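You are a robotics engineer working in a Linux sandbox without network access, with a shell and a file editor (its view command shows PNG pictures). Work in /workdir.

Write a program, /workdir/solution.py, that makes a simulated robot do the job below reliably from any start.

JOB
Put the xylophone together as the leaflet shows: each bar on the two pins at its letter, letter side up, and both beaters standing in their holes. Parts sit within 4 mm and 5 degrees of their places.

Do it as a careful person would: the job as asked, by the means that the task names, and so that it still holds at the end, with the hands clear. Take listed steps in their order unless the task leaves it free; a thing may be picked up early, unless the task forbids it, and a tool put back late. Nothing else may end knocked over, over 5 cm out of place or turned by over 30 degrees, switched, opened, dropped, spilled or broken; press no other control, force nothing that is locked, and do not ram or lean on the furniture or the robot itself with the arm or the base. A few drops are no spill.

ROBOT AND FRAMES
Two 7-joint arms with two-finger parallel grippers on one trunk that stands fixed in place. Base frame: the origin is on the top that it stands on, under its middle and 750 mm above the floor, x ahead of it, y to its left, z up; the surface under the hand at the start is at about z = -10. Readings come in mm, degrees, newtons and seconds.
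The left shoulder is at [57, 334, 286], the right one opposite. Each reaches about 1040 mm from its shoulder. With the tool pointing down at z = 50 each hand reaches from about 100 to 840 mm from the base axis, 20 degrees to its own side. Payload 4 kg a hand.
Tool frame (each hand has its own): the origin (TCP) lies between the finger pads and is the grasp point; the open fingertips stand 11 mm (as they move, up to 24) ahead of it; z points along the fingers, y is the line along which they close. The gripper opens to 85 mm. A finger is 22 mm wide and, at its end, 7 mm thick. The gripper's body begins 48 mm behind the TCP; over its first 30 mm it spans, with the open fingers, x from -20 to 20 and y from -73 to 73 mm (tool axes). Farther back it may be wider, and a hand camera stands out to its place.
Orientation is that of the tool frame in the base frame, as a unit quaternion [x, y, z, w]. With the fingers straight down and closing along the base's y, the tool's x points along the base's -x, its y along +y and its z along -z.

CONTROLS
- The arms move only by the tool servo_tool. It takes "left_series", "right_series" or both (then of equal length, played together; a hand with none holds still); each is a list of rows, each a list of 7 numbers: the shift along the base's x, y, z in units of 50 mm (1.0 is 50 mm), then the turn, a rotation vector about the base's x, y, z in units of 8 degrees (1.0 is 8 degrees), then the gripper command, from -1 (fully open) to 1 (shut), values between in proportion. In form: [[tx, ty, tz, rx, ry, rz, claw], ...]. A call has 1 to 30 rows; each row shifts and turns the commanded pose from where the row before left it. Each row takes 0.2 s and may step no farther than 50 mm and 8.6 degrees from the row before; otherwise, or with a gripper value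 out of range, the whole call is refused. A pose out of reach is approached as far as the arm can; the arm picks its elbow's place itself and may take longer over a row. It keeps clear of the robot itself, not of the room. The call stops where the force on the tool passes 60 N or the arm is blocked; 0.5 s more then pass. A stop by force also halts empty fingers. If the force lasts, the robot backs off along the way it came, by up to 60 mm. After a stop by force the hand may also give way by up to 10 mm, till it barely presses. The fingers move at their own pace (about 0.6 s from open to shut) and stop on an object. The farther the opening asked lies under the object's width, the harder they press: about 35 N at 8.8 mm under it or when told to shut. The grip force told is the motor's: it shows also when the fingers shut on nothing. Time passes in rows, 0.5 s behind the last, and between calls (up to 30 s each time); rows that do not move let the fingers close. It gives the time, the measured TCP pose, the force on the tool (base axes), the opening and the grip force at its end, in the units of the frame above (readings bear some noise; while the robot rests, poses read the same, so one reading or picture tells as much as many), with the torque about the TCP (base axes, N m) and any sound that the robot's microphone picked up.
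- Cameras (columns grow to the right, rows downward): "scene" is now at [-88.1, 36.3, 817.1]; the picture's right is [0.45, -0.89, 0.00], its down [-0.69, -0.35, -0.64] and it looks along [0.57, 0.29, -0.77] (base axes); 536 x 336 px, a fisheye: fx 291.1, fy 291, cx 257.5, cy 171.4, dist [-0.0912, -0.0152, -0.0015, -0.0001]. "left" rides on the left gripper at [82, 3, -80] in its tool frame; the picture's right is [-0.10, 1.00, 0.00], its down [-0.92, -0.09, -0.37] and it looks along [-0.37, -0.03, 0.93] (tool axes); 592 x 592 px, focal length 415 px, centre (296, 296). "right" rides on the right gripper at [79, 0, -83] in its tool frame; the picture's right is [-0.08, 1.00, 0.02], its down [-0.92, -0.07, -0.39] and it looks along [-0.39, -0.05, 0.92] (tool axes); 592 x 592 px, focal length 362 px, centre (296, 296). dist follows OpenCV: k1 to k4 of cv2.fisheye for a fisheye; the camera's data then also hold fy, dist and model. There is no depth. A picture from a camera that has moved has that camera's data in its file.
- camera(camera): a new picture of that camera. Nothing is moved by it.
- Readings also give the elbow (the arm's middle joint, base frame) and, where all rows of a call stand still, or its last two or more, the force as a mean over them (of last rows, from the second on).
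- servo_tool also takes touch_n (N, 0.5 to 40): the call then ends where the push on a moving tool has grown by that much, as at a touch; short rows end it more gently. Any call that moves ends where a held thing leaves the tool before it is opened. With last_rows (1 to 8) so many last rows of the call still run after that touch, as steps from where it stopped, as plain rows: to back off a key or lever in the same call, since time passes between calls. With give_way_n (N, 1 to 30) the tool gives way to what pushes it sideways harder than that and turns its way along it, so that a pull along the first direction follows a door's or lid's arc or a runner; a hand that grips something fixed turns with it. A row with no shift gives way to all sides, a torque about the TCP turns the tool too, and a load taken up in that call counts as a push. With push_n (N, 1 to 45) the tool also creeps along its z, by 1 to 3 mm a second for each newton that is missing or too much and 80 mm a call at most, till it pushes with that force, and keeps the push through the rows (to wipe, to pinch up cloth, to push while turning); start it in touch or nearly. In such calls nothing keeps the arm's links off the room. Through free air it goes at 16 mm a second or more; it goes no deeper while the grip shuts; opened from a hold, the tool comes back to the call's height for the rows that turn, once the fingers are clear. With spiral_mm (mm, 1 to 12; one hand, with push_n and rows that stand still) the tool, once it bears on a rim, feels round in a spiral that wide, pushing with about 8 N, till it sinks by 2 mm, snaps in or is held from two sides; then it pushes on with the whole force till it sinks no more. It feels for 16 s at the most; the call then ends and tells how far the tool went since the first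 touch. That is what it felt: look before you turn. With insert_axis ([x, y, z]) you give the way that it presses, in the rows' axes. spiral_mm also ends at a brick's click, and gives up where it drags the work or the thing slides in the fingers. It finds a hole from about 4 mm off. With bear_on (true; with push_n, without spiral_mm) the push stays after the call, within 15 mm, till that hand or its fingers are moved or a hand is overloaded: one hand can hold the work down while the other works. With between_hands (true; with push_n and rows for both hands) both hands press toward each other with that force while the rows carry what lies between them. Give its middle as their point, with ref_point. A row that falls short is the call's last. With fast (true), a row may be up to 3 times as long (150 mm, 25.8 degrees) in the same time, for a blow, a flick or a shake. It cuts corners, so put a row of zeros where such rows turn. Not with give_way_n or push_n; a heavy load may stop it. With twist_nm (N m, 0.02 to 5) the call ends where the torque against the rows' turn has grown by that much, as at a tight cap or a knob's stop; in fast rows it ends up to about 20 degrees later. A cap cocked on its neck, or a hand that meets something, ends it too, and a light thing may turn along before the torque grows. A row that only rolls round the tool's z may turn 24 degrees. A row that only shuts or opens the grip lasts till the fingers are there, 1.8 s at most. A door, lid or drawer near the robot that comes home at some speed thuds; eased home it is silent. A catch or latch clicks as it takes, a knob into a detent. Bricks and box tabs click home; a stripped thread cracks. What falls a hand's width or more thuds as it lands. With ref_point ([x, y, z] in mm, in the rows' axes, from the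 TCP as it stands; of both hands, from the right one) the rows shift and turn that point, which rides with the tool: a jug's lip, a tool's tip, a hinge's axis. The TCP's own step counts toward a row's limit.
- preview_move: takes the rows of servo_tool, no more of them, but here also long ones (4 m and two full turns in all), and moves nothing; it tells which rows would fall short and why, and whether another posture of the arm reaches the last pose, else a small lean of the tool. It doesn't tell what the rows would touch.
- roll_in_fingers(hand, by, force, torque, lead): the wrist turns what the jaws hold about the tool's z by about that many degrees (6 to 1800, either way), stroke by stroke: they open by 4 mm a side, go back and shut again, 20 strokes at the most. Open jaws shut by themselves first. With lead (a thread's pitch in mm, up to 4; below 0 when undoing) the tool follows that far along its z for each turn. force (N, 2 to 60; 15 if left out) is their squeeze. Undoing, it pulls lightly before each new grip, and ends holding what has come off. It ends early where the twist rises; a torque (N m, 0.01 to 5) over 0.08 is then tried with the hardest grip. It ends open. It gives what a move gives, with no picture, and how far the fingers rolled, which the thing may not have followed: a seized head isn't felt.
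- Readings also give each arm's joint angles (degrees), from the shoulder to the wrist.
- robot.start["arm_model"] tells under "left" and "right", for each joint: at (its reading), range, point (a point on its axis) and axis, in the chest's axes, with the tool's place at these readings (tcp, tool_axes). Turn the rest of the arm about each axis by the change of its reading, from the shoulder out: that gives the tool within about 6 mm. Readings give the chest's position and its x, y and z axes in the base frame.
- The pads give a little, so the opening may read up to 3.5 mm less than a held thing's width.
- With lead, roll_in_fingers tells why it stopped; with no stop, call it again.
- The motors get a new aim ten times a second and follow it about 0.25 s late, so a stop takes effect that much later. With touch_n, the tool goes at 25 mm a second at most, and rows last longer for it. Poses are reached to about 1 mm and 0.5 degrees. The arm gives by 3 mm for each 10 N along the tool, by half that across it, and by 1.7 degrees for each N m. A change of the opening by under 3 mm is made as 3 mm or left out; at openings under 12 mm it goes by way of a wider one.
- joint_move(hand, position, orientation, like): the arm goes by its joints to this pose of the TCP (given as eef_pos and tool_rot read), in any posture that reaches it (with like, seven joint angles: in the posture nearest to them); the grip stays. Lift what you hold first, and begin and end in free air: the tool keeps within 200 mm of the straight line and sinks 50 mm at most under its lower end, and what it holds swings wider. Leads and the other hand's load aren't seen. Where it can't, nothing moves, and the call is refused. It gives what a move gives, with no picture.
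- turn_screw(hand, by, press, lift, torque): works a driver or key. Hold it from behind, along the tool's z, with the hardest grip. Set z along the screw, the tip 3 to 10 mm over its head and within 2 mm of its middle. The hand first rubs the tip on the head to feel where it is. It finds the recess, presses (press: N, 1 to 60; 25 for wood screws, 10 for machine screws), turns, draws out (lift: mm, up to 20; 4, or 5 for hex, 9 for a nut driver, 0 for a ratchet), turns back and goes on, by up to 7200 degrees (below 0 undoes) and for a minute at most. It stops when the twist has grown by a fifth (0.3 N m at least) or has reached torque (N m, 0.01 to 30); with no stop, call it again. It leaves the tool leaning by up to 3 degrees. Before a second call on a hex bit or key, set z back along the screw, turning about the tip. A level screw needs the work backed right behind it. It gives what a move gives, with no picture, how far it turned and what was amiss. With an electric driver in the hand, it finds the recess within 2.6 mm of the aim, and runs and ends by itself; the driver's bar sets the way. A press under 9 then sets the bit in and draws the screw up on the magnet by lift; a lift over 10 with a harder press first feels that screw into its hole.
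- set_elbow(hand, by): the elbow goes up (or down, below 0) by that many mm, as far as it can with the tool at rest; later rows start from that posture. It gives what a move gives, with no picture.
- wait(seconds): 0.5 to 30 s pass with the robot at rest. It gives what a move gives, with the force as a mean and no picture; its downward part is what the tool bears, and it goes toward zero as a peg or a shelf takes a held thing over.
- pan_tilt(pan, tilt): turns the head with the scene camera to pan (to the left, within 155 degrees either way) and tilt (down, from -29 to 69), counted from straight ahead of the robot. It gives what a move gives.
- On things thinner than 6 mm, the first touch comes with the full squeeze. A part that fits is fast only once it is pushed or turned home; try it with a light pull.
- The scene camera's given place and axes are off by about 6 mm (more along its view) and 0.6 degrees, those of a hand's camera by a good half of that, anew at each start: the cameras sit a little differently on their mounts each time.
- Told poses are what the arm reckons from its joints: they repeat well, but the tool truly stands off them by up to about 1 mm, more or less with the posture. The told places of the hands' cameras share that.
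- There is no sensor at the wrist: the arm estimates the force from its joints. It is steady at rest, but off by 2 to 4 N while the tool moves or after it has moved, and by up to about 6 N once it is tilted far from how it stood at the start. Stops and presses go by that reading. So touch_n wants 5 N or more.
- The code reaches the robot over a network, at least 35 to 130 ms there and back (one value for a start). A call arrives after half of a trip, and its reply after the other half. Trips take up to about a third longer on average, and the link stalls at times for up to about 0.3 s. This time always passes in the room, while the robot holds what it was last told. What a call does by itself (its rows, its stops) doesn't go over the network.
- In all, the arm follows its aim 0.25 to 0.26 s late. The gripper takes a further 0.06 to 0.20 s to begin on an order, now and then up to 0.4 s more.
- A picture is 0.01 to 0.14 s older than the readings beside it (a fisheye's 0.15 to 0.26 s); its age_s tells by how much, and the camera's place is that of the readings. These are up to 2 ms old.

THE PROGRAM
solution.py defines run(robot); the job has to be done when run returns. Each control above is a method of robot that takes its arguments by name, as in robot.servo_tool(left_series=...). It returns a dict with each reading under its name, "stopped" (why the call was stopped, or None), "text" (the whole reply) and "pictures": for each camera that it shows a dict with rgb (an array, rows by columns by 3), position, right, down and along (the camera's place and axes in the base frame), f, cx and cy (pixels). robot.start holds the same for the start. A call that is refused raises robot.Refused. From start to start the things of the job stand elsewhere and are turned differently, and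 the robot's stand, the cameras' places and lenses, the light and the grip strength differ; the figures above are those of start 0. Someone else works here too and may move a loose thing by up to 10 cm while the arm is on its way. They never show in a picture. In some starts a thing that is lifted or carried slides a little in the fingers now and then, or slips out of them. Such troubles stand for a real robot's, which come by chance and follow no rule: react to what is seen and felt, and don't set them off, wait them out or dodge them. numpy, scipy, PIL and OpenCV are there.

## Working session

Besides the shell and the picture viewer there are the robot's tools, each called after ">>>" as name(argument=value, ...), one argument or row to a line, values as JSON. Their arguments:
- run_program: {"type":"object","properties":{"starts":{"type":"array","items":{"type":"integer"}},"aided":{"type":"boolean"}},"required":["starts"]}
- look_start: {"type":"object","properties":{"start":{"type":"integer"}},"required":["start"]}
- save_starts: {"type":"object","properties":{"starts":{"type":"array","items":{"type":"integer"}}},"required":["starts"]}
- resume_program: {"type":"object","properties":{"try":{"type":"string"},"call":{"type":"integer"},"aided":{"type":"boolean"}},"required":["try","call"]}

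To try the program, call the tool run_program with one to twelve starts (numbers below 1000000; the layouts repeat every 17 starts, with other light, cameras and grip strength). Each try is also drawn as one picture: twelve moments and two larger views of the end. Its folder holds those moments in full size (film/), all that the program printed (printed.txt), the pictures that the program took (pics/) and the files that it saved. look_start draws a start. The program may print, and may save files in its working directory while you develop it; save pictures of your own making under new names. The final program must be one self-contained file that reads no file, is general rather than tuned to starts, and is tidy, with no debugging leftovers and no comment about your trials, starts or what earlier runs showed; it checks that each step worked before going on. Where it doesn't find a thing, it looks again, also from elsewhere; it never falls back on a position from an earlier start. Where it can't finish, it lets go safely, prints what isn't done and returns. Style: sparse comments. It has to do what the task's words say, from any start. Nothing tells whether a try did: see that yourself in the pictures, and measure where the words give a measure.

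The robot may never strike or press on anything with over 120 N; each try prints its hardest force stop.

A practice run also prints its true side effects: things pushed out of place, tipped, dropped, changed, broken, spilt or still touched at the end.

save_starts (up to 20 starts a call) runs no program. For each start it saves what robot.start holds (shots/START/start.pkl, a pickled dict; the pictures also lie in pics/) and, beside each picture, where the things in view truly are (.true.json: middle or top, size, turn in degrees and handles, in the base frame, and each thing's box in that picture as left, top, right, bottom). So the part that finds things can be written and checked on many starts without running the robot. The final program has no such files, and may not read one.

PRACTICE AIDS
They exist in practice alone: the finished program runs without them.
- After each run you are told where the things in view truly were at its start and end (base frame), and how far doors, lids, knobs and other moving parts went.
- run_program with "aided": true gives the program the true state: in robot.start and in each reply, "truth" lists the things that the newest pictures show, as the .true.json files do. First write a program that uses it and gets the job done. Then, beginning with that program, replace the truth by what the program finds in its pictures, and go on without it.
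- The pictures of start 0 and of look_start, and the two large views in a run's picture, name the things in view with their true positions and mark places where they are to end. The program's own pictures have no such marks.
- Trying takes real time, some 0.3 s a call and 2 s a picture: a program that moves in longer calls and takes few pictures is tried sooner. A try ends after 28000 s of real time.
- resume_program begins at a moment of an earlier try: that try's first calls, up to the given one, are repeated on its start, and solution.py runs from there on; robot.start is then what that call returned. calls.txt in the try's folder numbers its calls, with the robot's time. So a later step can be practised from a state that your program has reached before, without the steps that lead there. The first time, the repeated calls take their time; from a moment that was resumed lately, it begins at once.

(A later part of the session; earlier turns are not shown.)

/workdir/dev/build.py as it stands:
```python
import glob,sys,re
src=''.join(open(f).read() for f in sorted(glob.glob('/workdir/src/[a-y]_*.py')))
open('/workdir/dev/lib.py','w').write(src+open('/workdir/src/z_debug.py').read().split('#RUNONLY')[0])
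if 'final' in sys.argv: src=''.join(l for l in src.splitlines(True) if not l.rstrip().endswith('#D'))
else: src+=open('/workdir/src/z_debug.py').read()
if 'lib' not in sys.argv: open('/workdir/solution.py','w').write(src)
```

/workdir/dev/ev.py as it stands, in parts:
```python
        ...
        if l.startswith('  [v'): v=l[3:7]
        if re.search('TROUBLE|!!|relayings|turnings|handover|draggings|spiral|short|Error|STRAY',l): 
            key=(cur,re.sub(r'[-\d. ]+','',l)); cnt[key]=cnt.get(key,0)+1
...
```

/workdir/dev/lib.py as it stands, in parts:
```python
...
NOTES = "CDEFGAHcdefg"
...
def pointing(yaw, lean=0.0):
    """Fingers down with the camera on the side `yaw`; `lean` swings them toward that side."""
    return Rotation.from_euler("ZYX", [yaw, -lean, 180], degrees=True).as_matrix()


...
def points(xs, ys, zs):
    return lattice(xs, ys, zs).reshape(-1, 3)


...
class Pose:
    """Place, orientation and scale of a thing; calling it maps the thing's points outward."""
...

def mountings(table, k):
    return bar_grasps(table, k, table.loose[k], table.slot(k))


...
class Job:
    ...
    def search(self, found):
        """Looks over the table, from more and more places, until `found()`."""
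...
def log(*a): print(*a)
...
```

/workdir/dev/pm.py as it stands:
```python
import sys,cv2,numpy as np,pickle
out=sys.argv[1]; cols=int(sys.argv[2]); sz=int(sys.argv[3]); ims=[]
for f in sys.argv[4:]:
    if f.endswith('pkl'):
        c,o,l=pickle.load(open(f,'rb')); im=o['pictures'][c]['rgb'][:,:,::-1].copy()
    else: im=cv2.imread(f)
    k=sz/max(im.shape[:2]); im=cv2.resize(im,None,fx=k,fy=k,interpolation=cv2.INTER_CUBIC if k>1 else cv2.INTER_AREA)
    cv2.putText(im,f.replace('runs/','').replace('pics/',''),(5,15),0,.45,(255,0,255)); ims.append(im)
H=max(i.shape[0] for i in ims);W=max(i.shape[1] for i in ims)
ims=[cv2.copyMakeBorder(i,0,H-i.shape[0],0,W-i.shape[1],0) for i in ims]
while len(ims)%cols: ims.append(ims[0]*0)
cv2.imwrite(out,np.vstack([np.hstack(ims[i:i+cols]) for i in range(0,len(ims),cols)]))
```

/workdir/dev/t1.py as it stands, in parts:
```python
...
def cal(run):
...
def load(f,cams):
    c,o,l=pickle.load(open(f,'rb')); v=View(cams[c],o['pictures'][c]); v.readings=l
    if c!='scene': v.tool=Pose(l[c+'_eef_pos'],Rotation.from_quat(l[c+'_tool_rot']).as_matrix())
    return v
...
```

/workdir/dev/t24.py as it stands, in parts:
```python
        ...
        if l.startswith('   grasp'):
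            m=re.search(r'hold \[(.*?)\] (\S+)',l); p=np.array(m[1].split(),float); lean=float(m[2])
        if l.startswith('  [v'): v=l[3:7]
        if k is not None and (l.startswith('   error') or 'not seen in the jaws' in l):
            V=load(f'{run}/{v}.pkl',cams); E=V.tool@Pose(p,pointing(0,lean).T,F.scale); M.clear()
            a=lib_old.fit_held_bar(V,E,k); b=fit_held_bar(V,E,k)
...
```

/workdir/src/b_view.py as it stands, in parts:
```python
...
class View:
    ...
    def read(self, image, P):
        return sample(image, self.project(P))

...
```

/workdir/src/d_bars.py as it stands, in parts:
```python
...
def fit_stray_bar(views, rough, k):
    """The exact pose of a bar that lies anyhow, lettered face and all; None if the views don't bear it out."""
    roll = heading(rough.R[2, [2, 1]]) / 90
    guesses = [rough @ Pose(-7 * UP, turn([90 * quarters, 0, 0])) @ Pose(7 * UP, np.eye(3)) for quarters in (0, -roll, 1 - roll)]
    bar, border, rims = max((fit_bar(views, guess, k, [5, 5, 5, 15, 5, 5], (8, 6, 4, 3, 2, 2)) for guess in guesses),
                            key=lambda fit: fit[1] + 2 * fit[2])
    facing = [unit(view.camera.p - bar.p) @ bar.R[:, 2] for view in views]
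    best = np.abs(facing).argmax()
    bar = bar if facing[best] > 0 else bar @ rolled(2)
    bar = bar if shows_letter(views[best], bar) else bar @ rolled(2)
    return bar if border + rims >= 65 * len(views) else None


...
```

View /workdir/dev/m.png

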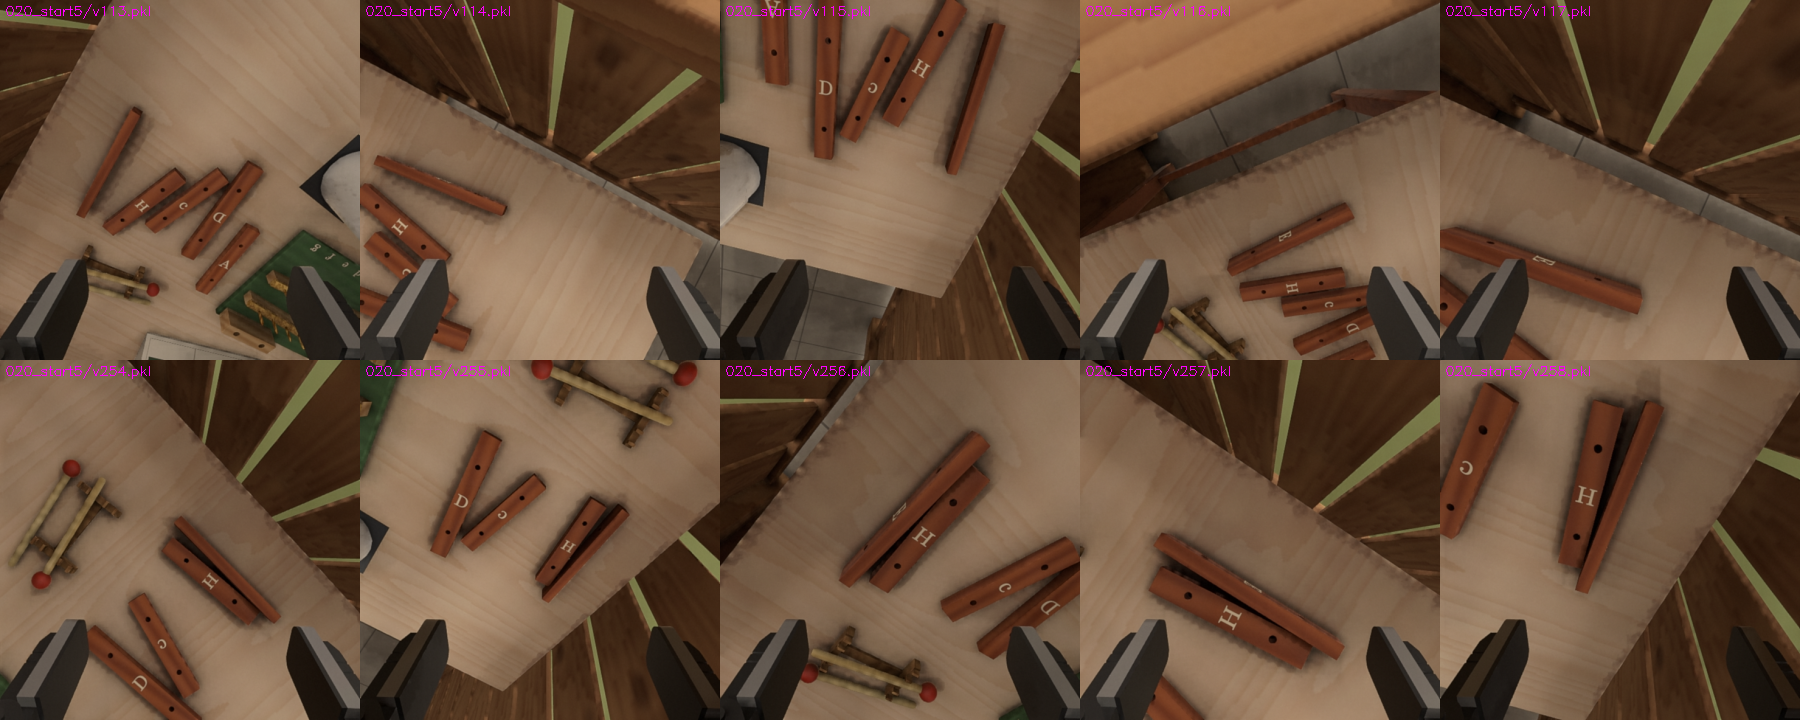

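```bash
cd /workdir && sed -i 's/border + rims >= 65 \* len(views)/border + rims >= 80 * len(views)/' src/d_bars.py && sed -i "s/|short|Error|STRAY/|  short|Error|STRAY/; s/relayings|turnings|/relayings|/" dev/ev.py && sed -i "s/^        if re.search(/        if 'TEST DROP' not in l and re.search(/" dev/ev.py && python3 dev/build.py && rm -rf runs/020*/pics runs/019*/pics && rm runs/019_start5/v[2-5]*.pkl && du -sh runs
```

```text
2.5G	runs
```

>>> run_program(
  starts=[5,6,7],
  aided=true,
)

```text
start 5: the program ran to its end; ended at 1655 s after 1133 calls; force stops 0; side effects: none; picture: runs/021_start5/film.png
truly, at the start (base frame, mm): xylophone frame middle [257.0, -107.0, 32.0], turned -86.0 degrees; low c note bar middle [200.0, 208.0, 6.0], turned 88.0 degrees; low d note bar middle [217.0, -432.0, 6.0], turned -83.0 degrees; low e note bar middle [165.0, -607.0, 6.0], turned 87.0 degrees; low f note bar middle [339.0, 214.0, 6.0], turned -176.0 degrees; low g note bar middle [567.0, 147.0, 6.0], turned 80.0 degrees; low a note bar middle [282.0, -376.0, 6.0], turned 99.0 degrees; low h note bar middle [275.0, -547.0, 6.0], turned -102.0 degrees; high c note bar middle [234.0, -499.0, 6.0], turned 78.0 degrees; high d note bar middle [286.0, 327.0, 6.0], turned 112.0 degrees; high e note bar middle [272.0, 409.0, 6.0], turned 67.0 degrees; high f note bar middle [170.0, 144.0, 6.0], turned 94.0 degrees; high g note bar middle [204.0, 263.0, 6.0], turned 89.0 degrees; beater middle [423.0, -504.0, 18.0], turned 18.0 degrees; beater middle [470.0, -492.0, 8.0], turned -159.0 degrees; leaflet middle [545.0, -149.0, 126.0], turned -71.0 degrees
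truly, at the end (base frame, mm): xylophone frame middle [257.0, -107.0, 32.0], turned -86.0 degrees; low c note bar middle [254.0, 70.0, 46.0], turned 94.0 degrees; low d note bar middle [256.0, 38.0, 46.0], turned -86.0 degrees; low e note bar middle [481.0, 132.0, 6.0], turned -90.0 degrees; low f note bar middle [260.0, -27.0, 46.0], turned 94.0 degrees; low g note bar middle [263.0, -58.0, 46.0], turned -86.0 degrees; low a note bar middle [265.0, -91.0, 46.0], turned 96.0 degrees; low h note bar middle [267.0, -123.0, 46.0], turned -85.0 degrees; high c note bar middle [270.0, -156.0, 46.0], turned 94.0 degrees; high d note bar middle [271.0, -186.0, 46.0], turned 93.0 degrees; high e note bar middle [274.0, -220.0, 46.0], turned 94.0 degrees; high f note bar middle [277.0, -251.0, 46.0], turned 93.0 degrees; high g note bar middle [278.0, -284.0, 46.0], turned 94.0 degrees; beater middle [368.0, -280.0, 103.0], turned -59.0 degrees; beater middle [364.0, -223.0, 103.0], turned -114.0 degrees
Not done: bar E (the frame is not where it was).

start 6: the program ran to its end; ended at 1442 s after 1064 calls; force stops 0; side effects: none; picture: runs/021_start6/film.png
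truly, at the start (base frame, mm): xylophone frame middle [305.0, -132.0, 33.0], turned 90.0 degrees; low c note bar middle [186.0, -552.0, 6.0], turned 72.0 degrees; low d note bar middle [247.0, -502.0, 6.0], turned -94.0 degrees; low e note bar middle [268.0, 173.0, 6.0], turned 89.0 degrees; low f note bar middle [256.0, 126.0, 6.0], turned 90.0 degrees; low g note bar middle [227.0, 243.0, 6.0], turned -94.0 degrees; low a note bar middle [226.0, -400.0, 6.0], turned -86.0 degrees; low h note bar middle [329.0, -642.0, 6.0], turned 78.0 degrees; high c note bar middle [273.0, 306.0, 6.0], turned -81.0 degrees; high d note bar middle [523.0, 178.0, 6.0], turned 172.0 degrees; high e note bar middle [251.0, -456.0, 6.0], turned 87.0 degrees; high f note bar middle [413.0, 189.0, 6.0], turned -14.0 degrees; high g note bar middle [233.0, 402.0, 6.0], turned -78.0 degrees; beater middle [405.0, -480.0, 18.0], turned -20.0 degrees; beater middle [447.0, -500.0, 18.0], turned 160.0 degrees; leaflet middle [552.0, -158.0, 130.0], turned -91.0 degrees
truly, at the end (base frame, mm): xylophone frame middle [305.0, -132.0, 33.0], turned 90.0 degrees; low c note bar middle [297.0, -321.0, 48.0], turned 90.0 degrees; low d note bar middle [296.0, -287.0, 48.0], turned -90.0 degrees; low e note bar middle [295.0, -252.0, 48.0], turned 89.0 degrees; low f note bar middle [296.0, -217.0, 48.0], turned 91.0 degrees; low g note bar middle [297.0, -183.0, 48.0], turned -90.0 degrees; low a note bar middle [297.0, -148.0, 48.0], turned -90.0 degrees; low h note bar middle [296.0, -115.0, 48.0], turned 90.0 degrees; high c note bar middle [295.0, -80.0, 48.0], turned -90.0 degrees; high d note bar middle [297.0, -46.0, 48.0], turned -91.0 degrees; high e note bar middle [296.0,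 -11.0, 48.0], turned 91.0 degrees; high f note bar middle [296.0, 23.0, 48.0], turned 90.0 degrees; high g note bar middle [296.0, 57.0, 48.0], turned 90.0 degrees; beater middle [202.0, 60.0, 109.0], turned 55.0 degrees; beater middle [201.0, -1.0, 109.0], turned 109.0 degrees

start 7: the program ran to its end; ended at 1433 s after 1057 calls; force stops 0; side effects: none; picture: runs/021_start7/film.png
truly, at the start (base frame, mm): xylophone frame middle [328.0, 99.0, 33.0], turned -98.0 degrees; low d note bar middle [218.0, -333.0, 6.0], turned 89.0 degrees; low e note bar middle [229.0, -209.0, 6.0], turned 98.0 degrees; low f note bar middle [435.0, 428.0, 6.0], turned 3.0 degrees; low g note bar middle [271.0, -277.0, 6.0], turned -85.0 degrees; low a note bar middle [261.0, 421.0, 6.0], turned 82.0 degrees; low h note bar middle [298.0, 482.0, 6.0], turned -103.0 degrees; high c note bar middle [274.0, 362.0, 6.0], turned -94.0 degrees; high d note bar middle [163.0, -423.0, 6.0], turned 58.0 degrees; high e note bar middle [553.0, 374.0, 6.0], turned -6.0 degrees; high g note bar middle [123.0, -152.0, 6.0], turned -95.0 degrees; beater middle [429.0, -266.0, 18.0], turned 114.0 degrees; beater middle [462.0, -295.0, 8.0], turned -53.0 degrees; leaflet middle [589.0, 49.0, 139.0], turned -91.0 degrees; beater rest middle [408.0, -312.0, 10.0], turned -119.0 degrees
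truly, at the end (base frame, mm): xylophone frame middle [328.0, 99.0, 33.0], turned -98.0 degrees; low c note bar middle [360.0, 276.0, 47.0], turned -97.0 degrees; low d note bar middle [357.0, 244.0, 47.0], turned 82.0 degrees; low e note bar middle [352.0, 211.0, 47.0], turned -97.0 degrees; low f note bar middle [347.0, 179.0, 47.0], turned 83.0 degrees; low g note bar middle [343.0, 146.0, 47.0], turned -98.0 degrees; low a note bar middle [339.0, 114.0, 47.0], turned 82.0 degrees; low h note bar middle [333.0, 81.0, 47.0], turned 83.0 degrees; high c note bar middle [330.0, 48.0, 47.0], turned -97.0 degrees; high d note bar middle [326.0, 16.0, 47.0], turned -96.0 degrees; high e note bar middle [322.0, -16.0, 47.0], turned -97.0 degrees; high f note bar middle [316.0, -49.0, 47.0], turned -97.0 degrees; high g note bar middle [313.0, -80.0, 47.0], turned -98.0 degrees; beater middle [403.0, -95.0, 105.0], turned -58.0 degrees; beater middle [409.0, -39.0, 105.0], turned -45.0 degrees
```

```bash
cd /workdir && python3 dev/ev.py 021 | grep -v "STRAY (\|handover 2[3-6]" | head -60; sed -n '/^BAR E/,/^BAR F/p' runs/021_start5/log.txt | grep "grasp\|TROUBLE\|frame\|STRAY\|handover\|confirm" | head -24 | cut -c1-150; grep -h "  frame" runs/021*/log.txt | awk '{print $NF}' | sort -n | head -30 | xargs
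```

```text
021_start5 t=1650]  BAD E 260 frame moved 0.9 bars<=2.2 beaters [(1.8, 0), (1.7, 1)] nudges 2
   BAR E v045 TROUBLE no hand can take it
   BAR E v047 TROUBLE no hand can take it
   BAR H v084 draggings
   BAR e v123 TROUBLE it does not lie as it seemed to
   BAR E v171 TROUBLE it does not lie as it seemed to
   BAR E v181 TROUBLE the frame is not where it was
   BAR E v193 TROUBLE the frame is not where it was
021_start6 t=1437]  frame moved 0.6 bars<=1.8 beaters [(1.0, 0), (0.3, 1)] nudges 2
   BAR C v027 TROUBLE it is not between the jaws
   BAR C v037 TROUBLE it is not between the jaws
   BAR G v078 TROUBLE it is not where it was seen
   BAR c v124 !! 695.10 stopped in row 4 (right hand): the held thing left the tool; the commanded pose is now the
   BAR c v124 TROUBLE stopped in row 4 (right hand): the held thing left the tool; the commanded pose is now the m
   BAR f v165 !! 970.10 stopped in row 4 (left hand): the held thing left the tool; the commanded pose is now the 
   BAR f v165 TROUBLE stopped in row 4 (left hand): the held thing left the tool; the commanded pose is now the me
   BEATER 2 v207 beater_relayings 1
021_start7 t=1428]  frame moved 0.6 bars<=1.7 beaters [(1.0, 0), (1.2, 0)] nudges 3
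   BAR C v017 !! 116.60 stopped in row 5 (left hand): the held thing left the tool; the commanded pose is now the 
   BAR d v117 TROUBLE no hand can take it
   BAR d v119 TROUBLE no hand can take it
   BAR e v133 !! 808.30 stopped in row 4 (left hand): the held thing left the tool; the commanded pose is now the 
   BAR e v133 TROUBLE stopped in row 4 (left hand): the held thing left the tool; the commanded pose is now the me
   BAR e v143 !! 857.50 stopped in row 5 (left hand): the held thing left the tool; the commanded pose is now the 
   BAR e v143 TROUBLE stopped in row 5 (left hand): the held thing left the tool; the commanded pose is now the me
   BAR f v157 TROUBLE it is not between the jaws
   BAR g v186 TROUBLE it does not lie as it seemed to
   BEATER 2 v206 !! 1264.90 stopped in row 2 (right hand): it sank and bears again, or is held from two sides; the co
   BEATER 2 v206 spiral [-3.71 -4.92 -0.91] [ 0.1 -2. -0.2]
   grasp right cost 4.16 hold [ 0.   -0.   13.23] 0.00 open 35.70 goal [257.98   5.43  52.35] [ 0. -0. -1.]
TROUBLE TEST DROP
   STRAY (array([ 256.18, -576.93,    8.23]), array([ 168.43,    0.47, -179.74]))
TROUBLE no hand can take it
TROUBLE no hand can take it
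TROUBLE no hand can take it
TROUBLE no hand can take it
TROUBLE no hand can take it
TROUBLE no hand can take it
TROUBLE no hand can take it
   grasp right cost 2.61 hold [ 0.   -0.   13.23] 0.00 open 35.70 goal [257.98   5.43  52.35] [ 0. -0. -1.]
TROUBLE it does not lie as it seemed to
   grasp right cost 16.17 hold [-22.29  -0.    23.92] 165.00 open 35.70 goal [355.34  28.87 270.  ] [-0.26  0.97 -0.  ]
   handover 23.8 [-1.9  1.  -0.5] [-1.  -1.4  2.6]
   grasp left cost 15.98 hold [12.33 -0.   17.17] -10.00 open 35.70 goal [257.98   5.43  52.35] [ 0.17  0.01 -0.98]
   frame -0.23 -0.51 0.02 7
TROUBLE the frame is not where it was
   confirm [ 0.39  0.16 -0.  ] 0.08 103
   STRAY (array([481.31, 131.46,   5.75]), array([ 0.27, -0.15, -0.72]))
   grasp right cost 15.17 hold [12.33 -0.   17.17] -10.00 open 35.70 goal [257.98   5.43  52.35] [ 0.17  0.01 -0.98]
   frame -0.40 -0.96 0.17 9
TROUBLE the frame is not where it was
   confirm [-0.15 -0.32 -0.1 ] 0.05 103
   STRAY (array([482.01, 131.2 ,   5.56]), array([ 0.49, -0.08, -0.42]))
2 7 8 9 13 14 15 17 23 24 30 33 37 45 52 53 53 55 56 56 57 61 62 64 65 66 67 68 68 72
```

```bash
cd /workdir && awk '/^BAR/{b=$2} /  frame/{if($NF<45) print FILENAME,b,$0}' runs/02[01]*/log.txt | grep -v " E \| G " | cut -c6-80; R=runs/021_start7; sed -n '/^BAR d/,/^BAR e/p' $R/log.txt | grep "grasp\|STRAY" | head -3 | cut -c1-150; grep -B12 -m1 "spiral" $R/log.txt | grep -v "^   !!"| cut -c1-130; grep -B10 "not between" $R/log.txt runs/021_start6/log.txt -h | grep -v "^  \[v\|ings"| cut -c1-130;  python3 dev/pm.py dev/m.png 4 480 runs/021_start5/v044.pkl $R/v116.pkl $R/v206.pkl runs/021_start6/v027.pkl
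```

```text
020_start5/log.txt D    frame -0.37 -0.16 0.07 36
020_start7/log.txt H    frame 0.35 0.55 0.07 33
020_start7/log.txt H    frame 0.80 0.64 0.10 28
020_start7/log.txt f    frame 0.12 0.10 0.03 33
020_start7/log.txt f    frame 0.13 0.27 0.01 25
020_start7/log.txt f    frame 0.37 0.21 0.01 25
021_start5/log.txt g    frame 0.37 -0.11 0.01 37
021_start6/log.txt f    frame 0.19 -0.11 0.06 24
021_start6/log.txt f    frame 0.19 0.06 0.06 23
021_start6/log.txt g    frame 0.97 0.25 -0.06 33
021_start6/log.txt g    frame 1.04 0.37 -0.04 30
021_start7/log.txt d    frame 0.23 -0.12 0.10 17
021_start7/log.txt d    frame 0.39 -0.14 0.03 15
   grasp right cost 42.50 hold [11.81 -0.   20.63] -20.00 open 36.06 goal [325.42  17.38  53.64] [-0.34  0.04 -0.94]
   STRAY (array([ 180.11, -383.3 ,    6.6 ]), array([ 177.27,   -0.07, -178.73]))
   grasp right cost 30.95 hold [-24.11  -0.    19.76] 0.00 open 36.06 goal [351.    29.17 270.  ] [-0.5   0.87 -0.  ]
   beater fit [0.94 0.99 5.7  0.   9.22 0.53] [ 0 51  1]
   beater fit [  2.34   0.52  -0.16  -0.   -11.36   0.16] [ 2 39  0]
   beater fit [-12.71   0.12  -7.9   -0.    12.54  -0.35] [ 6 35  0]
   beater fit [-0.29  0.92  0.05 -0.   -7.86  0.27] [ 0 45  0]
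   beater fit [-1.9   0.51  0.88 -0.    0.01  0.06] [40 65  0]
   elbow [-54.2  71.1 -37.8 141.6 -49.8  46.  175.3] [-54.3  71.2 -37.9 141.6 -49.7  45.9 175.3]
   elbow [-47.1  74.  -52.  114.3 -42.4  52.  145.5] [-20.5  57.5 -10.5 115.2 -66.7  84.6 169.4]
  [v206 right t=1243]
   beater fit [ 0.32  0.36  0.15 -0.    0.   -0.  ] [38 62  0]
   socket [0. 0. 0.] [0]
   down [ 0.09 -0.62 30.09] [-2.8 -1.7  1.6]
   spiral [-3.71 -4.92 -0.91] [ 0.1 -2.  -0.2]
   down False [0.16 0.02 0.29] 0.50 [1.9 1.3 2.5]
   bar fit [ 0.42  0.01  0.41  0.   -0.15  0.23] [125  49]
   seated 1.00 True
BAR f
   grasp left cost 2.66 hold [ 0.   -0.   13.03] 0.00 open 36.06 goal [316.89 -47.5   53.64] [-0. -0. -1.]
   sees f(0.1,moved 0.5)
   touched [0.18 0.21 9.55]
TROUBLE it is not between the jaws
--
   bar fit [-4.66  3.55 -1.49 17.58  0.11 -0.22] [140  16]
   bar fit [-4.2  -2.01 -4.23  0.05  0.18  0.08] [359 164]
   bar fit [-4.64  3.53 -1.43 17.46  0.11 -0.21] [141  18]
   STRAY (array([ 205.37, -537.34,    5.46]), array([165.73,   0.19,   0.05]))
   grasp right cost 36.14 hold [-25.    -0.    12.36] 0.00 open 30.26 goal [ 296.95 -320.42   55.13] [ 0. -0. -1.]
   sees C(0.3,moved 0.2) e(0.3,moved 0.5)
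   bar fit [ 11.91  -0.01  -4.48   0.   -23.22   0.09] [13 40]
TROUBLE it is not between the jaws
--
   bar fit [  2.04   7.29   1.38 -17.03  -0.14   0.42] [152  20]
   bar fit [ 1.39  1.64 -4.45 -0.36 -0.2  -0.19] [363 162]
   bar fit [  2.11   7.29   1.3  -17.42  -0.14   0.53] [146  20]
   STRAY (array([ 205.45, -537.27,    5.31]), array([-14.26,  -0.2 ,  -0.36]))
   grasp right cost 38.37 hold [-25.    -0.    12.36] 0.00 open 30.26 goal [ 296.95 -320.42   55.13] [ 0. -0. -1.]
   sees C(0.2,moved 0.4) e(0.2,moved 0.3)
   bar fit [ 11.47  -0.09  -5.75  -0.   -22.72  -0.16] [10 37]
TROUBLE it is not between the jaws
```

View /workdir/dev/m.png

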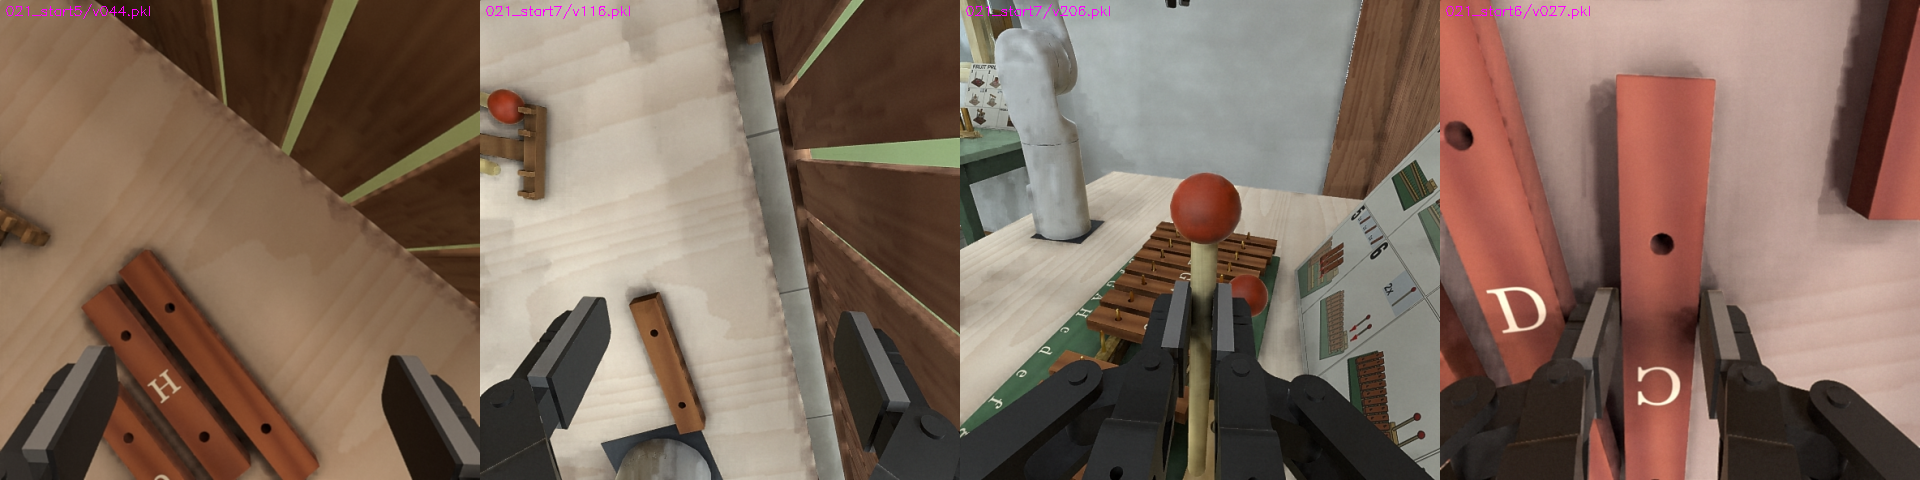

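```bash
cd /workdir && R=runs/021_start7; sed -n '/^BEATER 2/,/v205/p' $R/log.txt | grep "grasp\|studied\|gap\|touched" | cut -c1-150; grep -A8 "v205" $R/log.txt | cut -c1-100; grep -B1 -A6 "touched .0.18" $R/log.txt | cut -c1-100; sed -n '/^BAR f/,/^BAR g/p' $R/log.txt | grep "grasp\|STRAY\|gap" | head -4 | cut -c1-150;  python3 dev/pm.py dev/m2.png 4 480 $R/v205.pkl $R/v157.pkl $R/v158.pkl $R/v159.pkl
```

```text
   studied [ 428.89 -264.76   19.52] 95.21
   grasp right cost 84.68 hold [46.2 -0.  17. ] 0.00 open 22.00 goal [401.94 -94.6  177.22] [-0.13  0.99  0.  ]
   beater_grasps 1
   gap -0.02 [ 0.5 -1.4  0.4] [  4.5  39.7 -15.4 111.6  22.6  35.9  17.8]
  [v205 right t=1235]
   beater fit [-1.75  0.51  1.26 -0.   -0.54  0.05] [40 67  3]
   beater fit [-1.64  0.51 -1.71  0.    3.3   0.04] [40 67  5]
   beater fit [-2.07  0.5   4.15 -0.   -2.74  0.1 ] [40 62  0]
   beater fit [3.99 0.5  1.17 0.   0.93 0.09] [40 62  0]
   beater fit [-7.51  0.5   1.25 -0.   -0.65  0.04] [40 67  5]
   beater fit [ 4.09  0.51 -1.78  0.    3.33  0.04] [40 67  5]
   beater fit [ 3.69  0.5   4.12 -0.   -2.72  0.1 ] [40 62  0]
   beater fit [-7.39  0.5  -1.66  0.    3.29  0.04] [40 67  5]
   sees f(0.1,moved 0.5)
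   touched [0.18 0.21 9.55]
TROUBLE it is not between the jaws
  [v158 scene t=933]
  [v159 left t=933]
  [v160 left t=942]
  [v161 left t=946]
   elbow [-16.7 -16.7  34.6 130.7  20.7  40.  -21.6] [-32.9 -14.1  23.2 130.4  11.9  38.2 -11.8]
   grasp left cost 2.66 hold [ 0.   -0.   13.03] 0.00 open 36.06 goal [316.89 -47.5   53.64] [-0. -0. -1.]
   STRAY (array([167.04, 636.76,   6.72]), array([ 8.81, -0.36, -2.23]))
   grasp left cost 2.66 hold [ 0.   -0.   13.03] 0.00 open 36.06 goal [316.89 -47.5   53.64] [-0. -0. -1.]
   gap -0.06 [0.7 0.9 1.4] [-63.6  33.7  10.  129.7 -18.3  17.8  80.6]
```

```bash
cd /workdir && cat > dev/t25.py <<'EOF'
import sys; sys.path.insert(0,'dev')
from t1 import *
import re
for run in sys.argv[1:]:
    F,cams,Lf=cal(run); L=open(run+'/log.txt').read().splitlines(); k=None; W={'left':[],'right':[]}; T={'left':[],'right':[]}
    for i,l in enumerate(L):
        if l.startswith('BAR'): k=NOTES.index(l[4])
        if l.startswith('BEATER'): k=None
        if l.startswith('   grasp'):
            m=re.search(r'hold \[(.*?)\] (\S+)',l); p=np.array(m[1].split(),float); lean=float(m[2]); ok='mountings' in L[i+1]
        if l.startswith('  [v'): v=l[3:7]
        if k is not None and l.startswith(('   error','   gap','TROUBLE it is not betw')) and ok and os.path.exists(f'{run}/{v}.pkl'):
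            V=load(f'{run}/{v}.pkl',cams); E=V.tool@Pose(p,pointing(0,lean).T,F.scale)
            W[V.source.name].append(np.median(V.read(V.warmth,E(points(np.arange(-20,50,3),[-9,9],0)))))
            if 'gap' in l: T[V.source.name].append(np.percentile(V.read(V.warmth,E(points(np.arange(25,50,3),[-18,18],0))),30))
    print(run[5:],*[f'| {h} thr {cams[h].wood:.2f} bar {np.min(W[h]):.2f}..{np.max(W[h]):.2f} table {np.min(T[h]):.2f}..{np.max(T[h]):.2f}' for h in W if W[h]])
EOF
python3 dev/t25.py runs/018* runs/019_start1* runs/021*; R=runs/021_start7; grep -B14 "studied . 428.89" $R/log.txt | cut -c1-110 | tail -8; python3 dev/pm.py dev/m2.png 4 480 $R/v201.pkl $R/v202.pkl $R/v157.pkl $R/v158.pkl
```

```text
018_start3 | left thr 0.46 bar 0.32..0.95 table 0.28..0.38 | right thr 0.38 bar 0.62..0.78 table 0.03..0.31
019_start10 | left thr 0.38 bar 0.55..0.68 table 0.14..0.25 | right thr 0.35 bar 0.59..0.63 table 0.15..0.15
019_start13 | left thr 0.51 bar 0.92..1.05 table 0.35..0.35 | right thr 0.43 bar 0.83..1.00 table 0.20..0.32
021_start5 | left thr 0.50 bar 0.79..1.12 table 0.30..0.43 | right thr 0.51 bar 0.78..1.10 table 0.32..0.49
021_start6 | left thr 0.50 bar 0.84..0.96 table 0.29..0.37 | right thr 0.40 bar 0.64..0.74 table 0.18..0.32
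021_start7 | left thr 0.39 bar 0.20..0.82 table 0.17..0.27 | right thr 0.30 bar 0.54..0.59 table 0.10..0.10
   beater fit [ 0.14 -1.17 -3.94  0.    1.26 -0.3 ] [40 75 12]
   beater fit [ 1.1  -1.33  2.75 -0.    0.38  0.61] [17  4  0]
   beater fit [ 1.5  -0.96  2.55 -0.    0.13  0.34] [16  0  0]
   beater fit [ 0.89 -0.81  2.49 -0.   -0.13 -0.25] [18  3  0]
   beater fit [ 0.13 -0.34  0.44 -0.    3.73  1.07] [35 77 15]
   beaters [array([ 429.45, -265.25,   21.21])]
   rest 0.78 [ 408.04 -310.92   -0.25] 59.99
   studied [ 428.89 -264.76   19.52] 95.21
```

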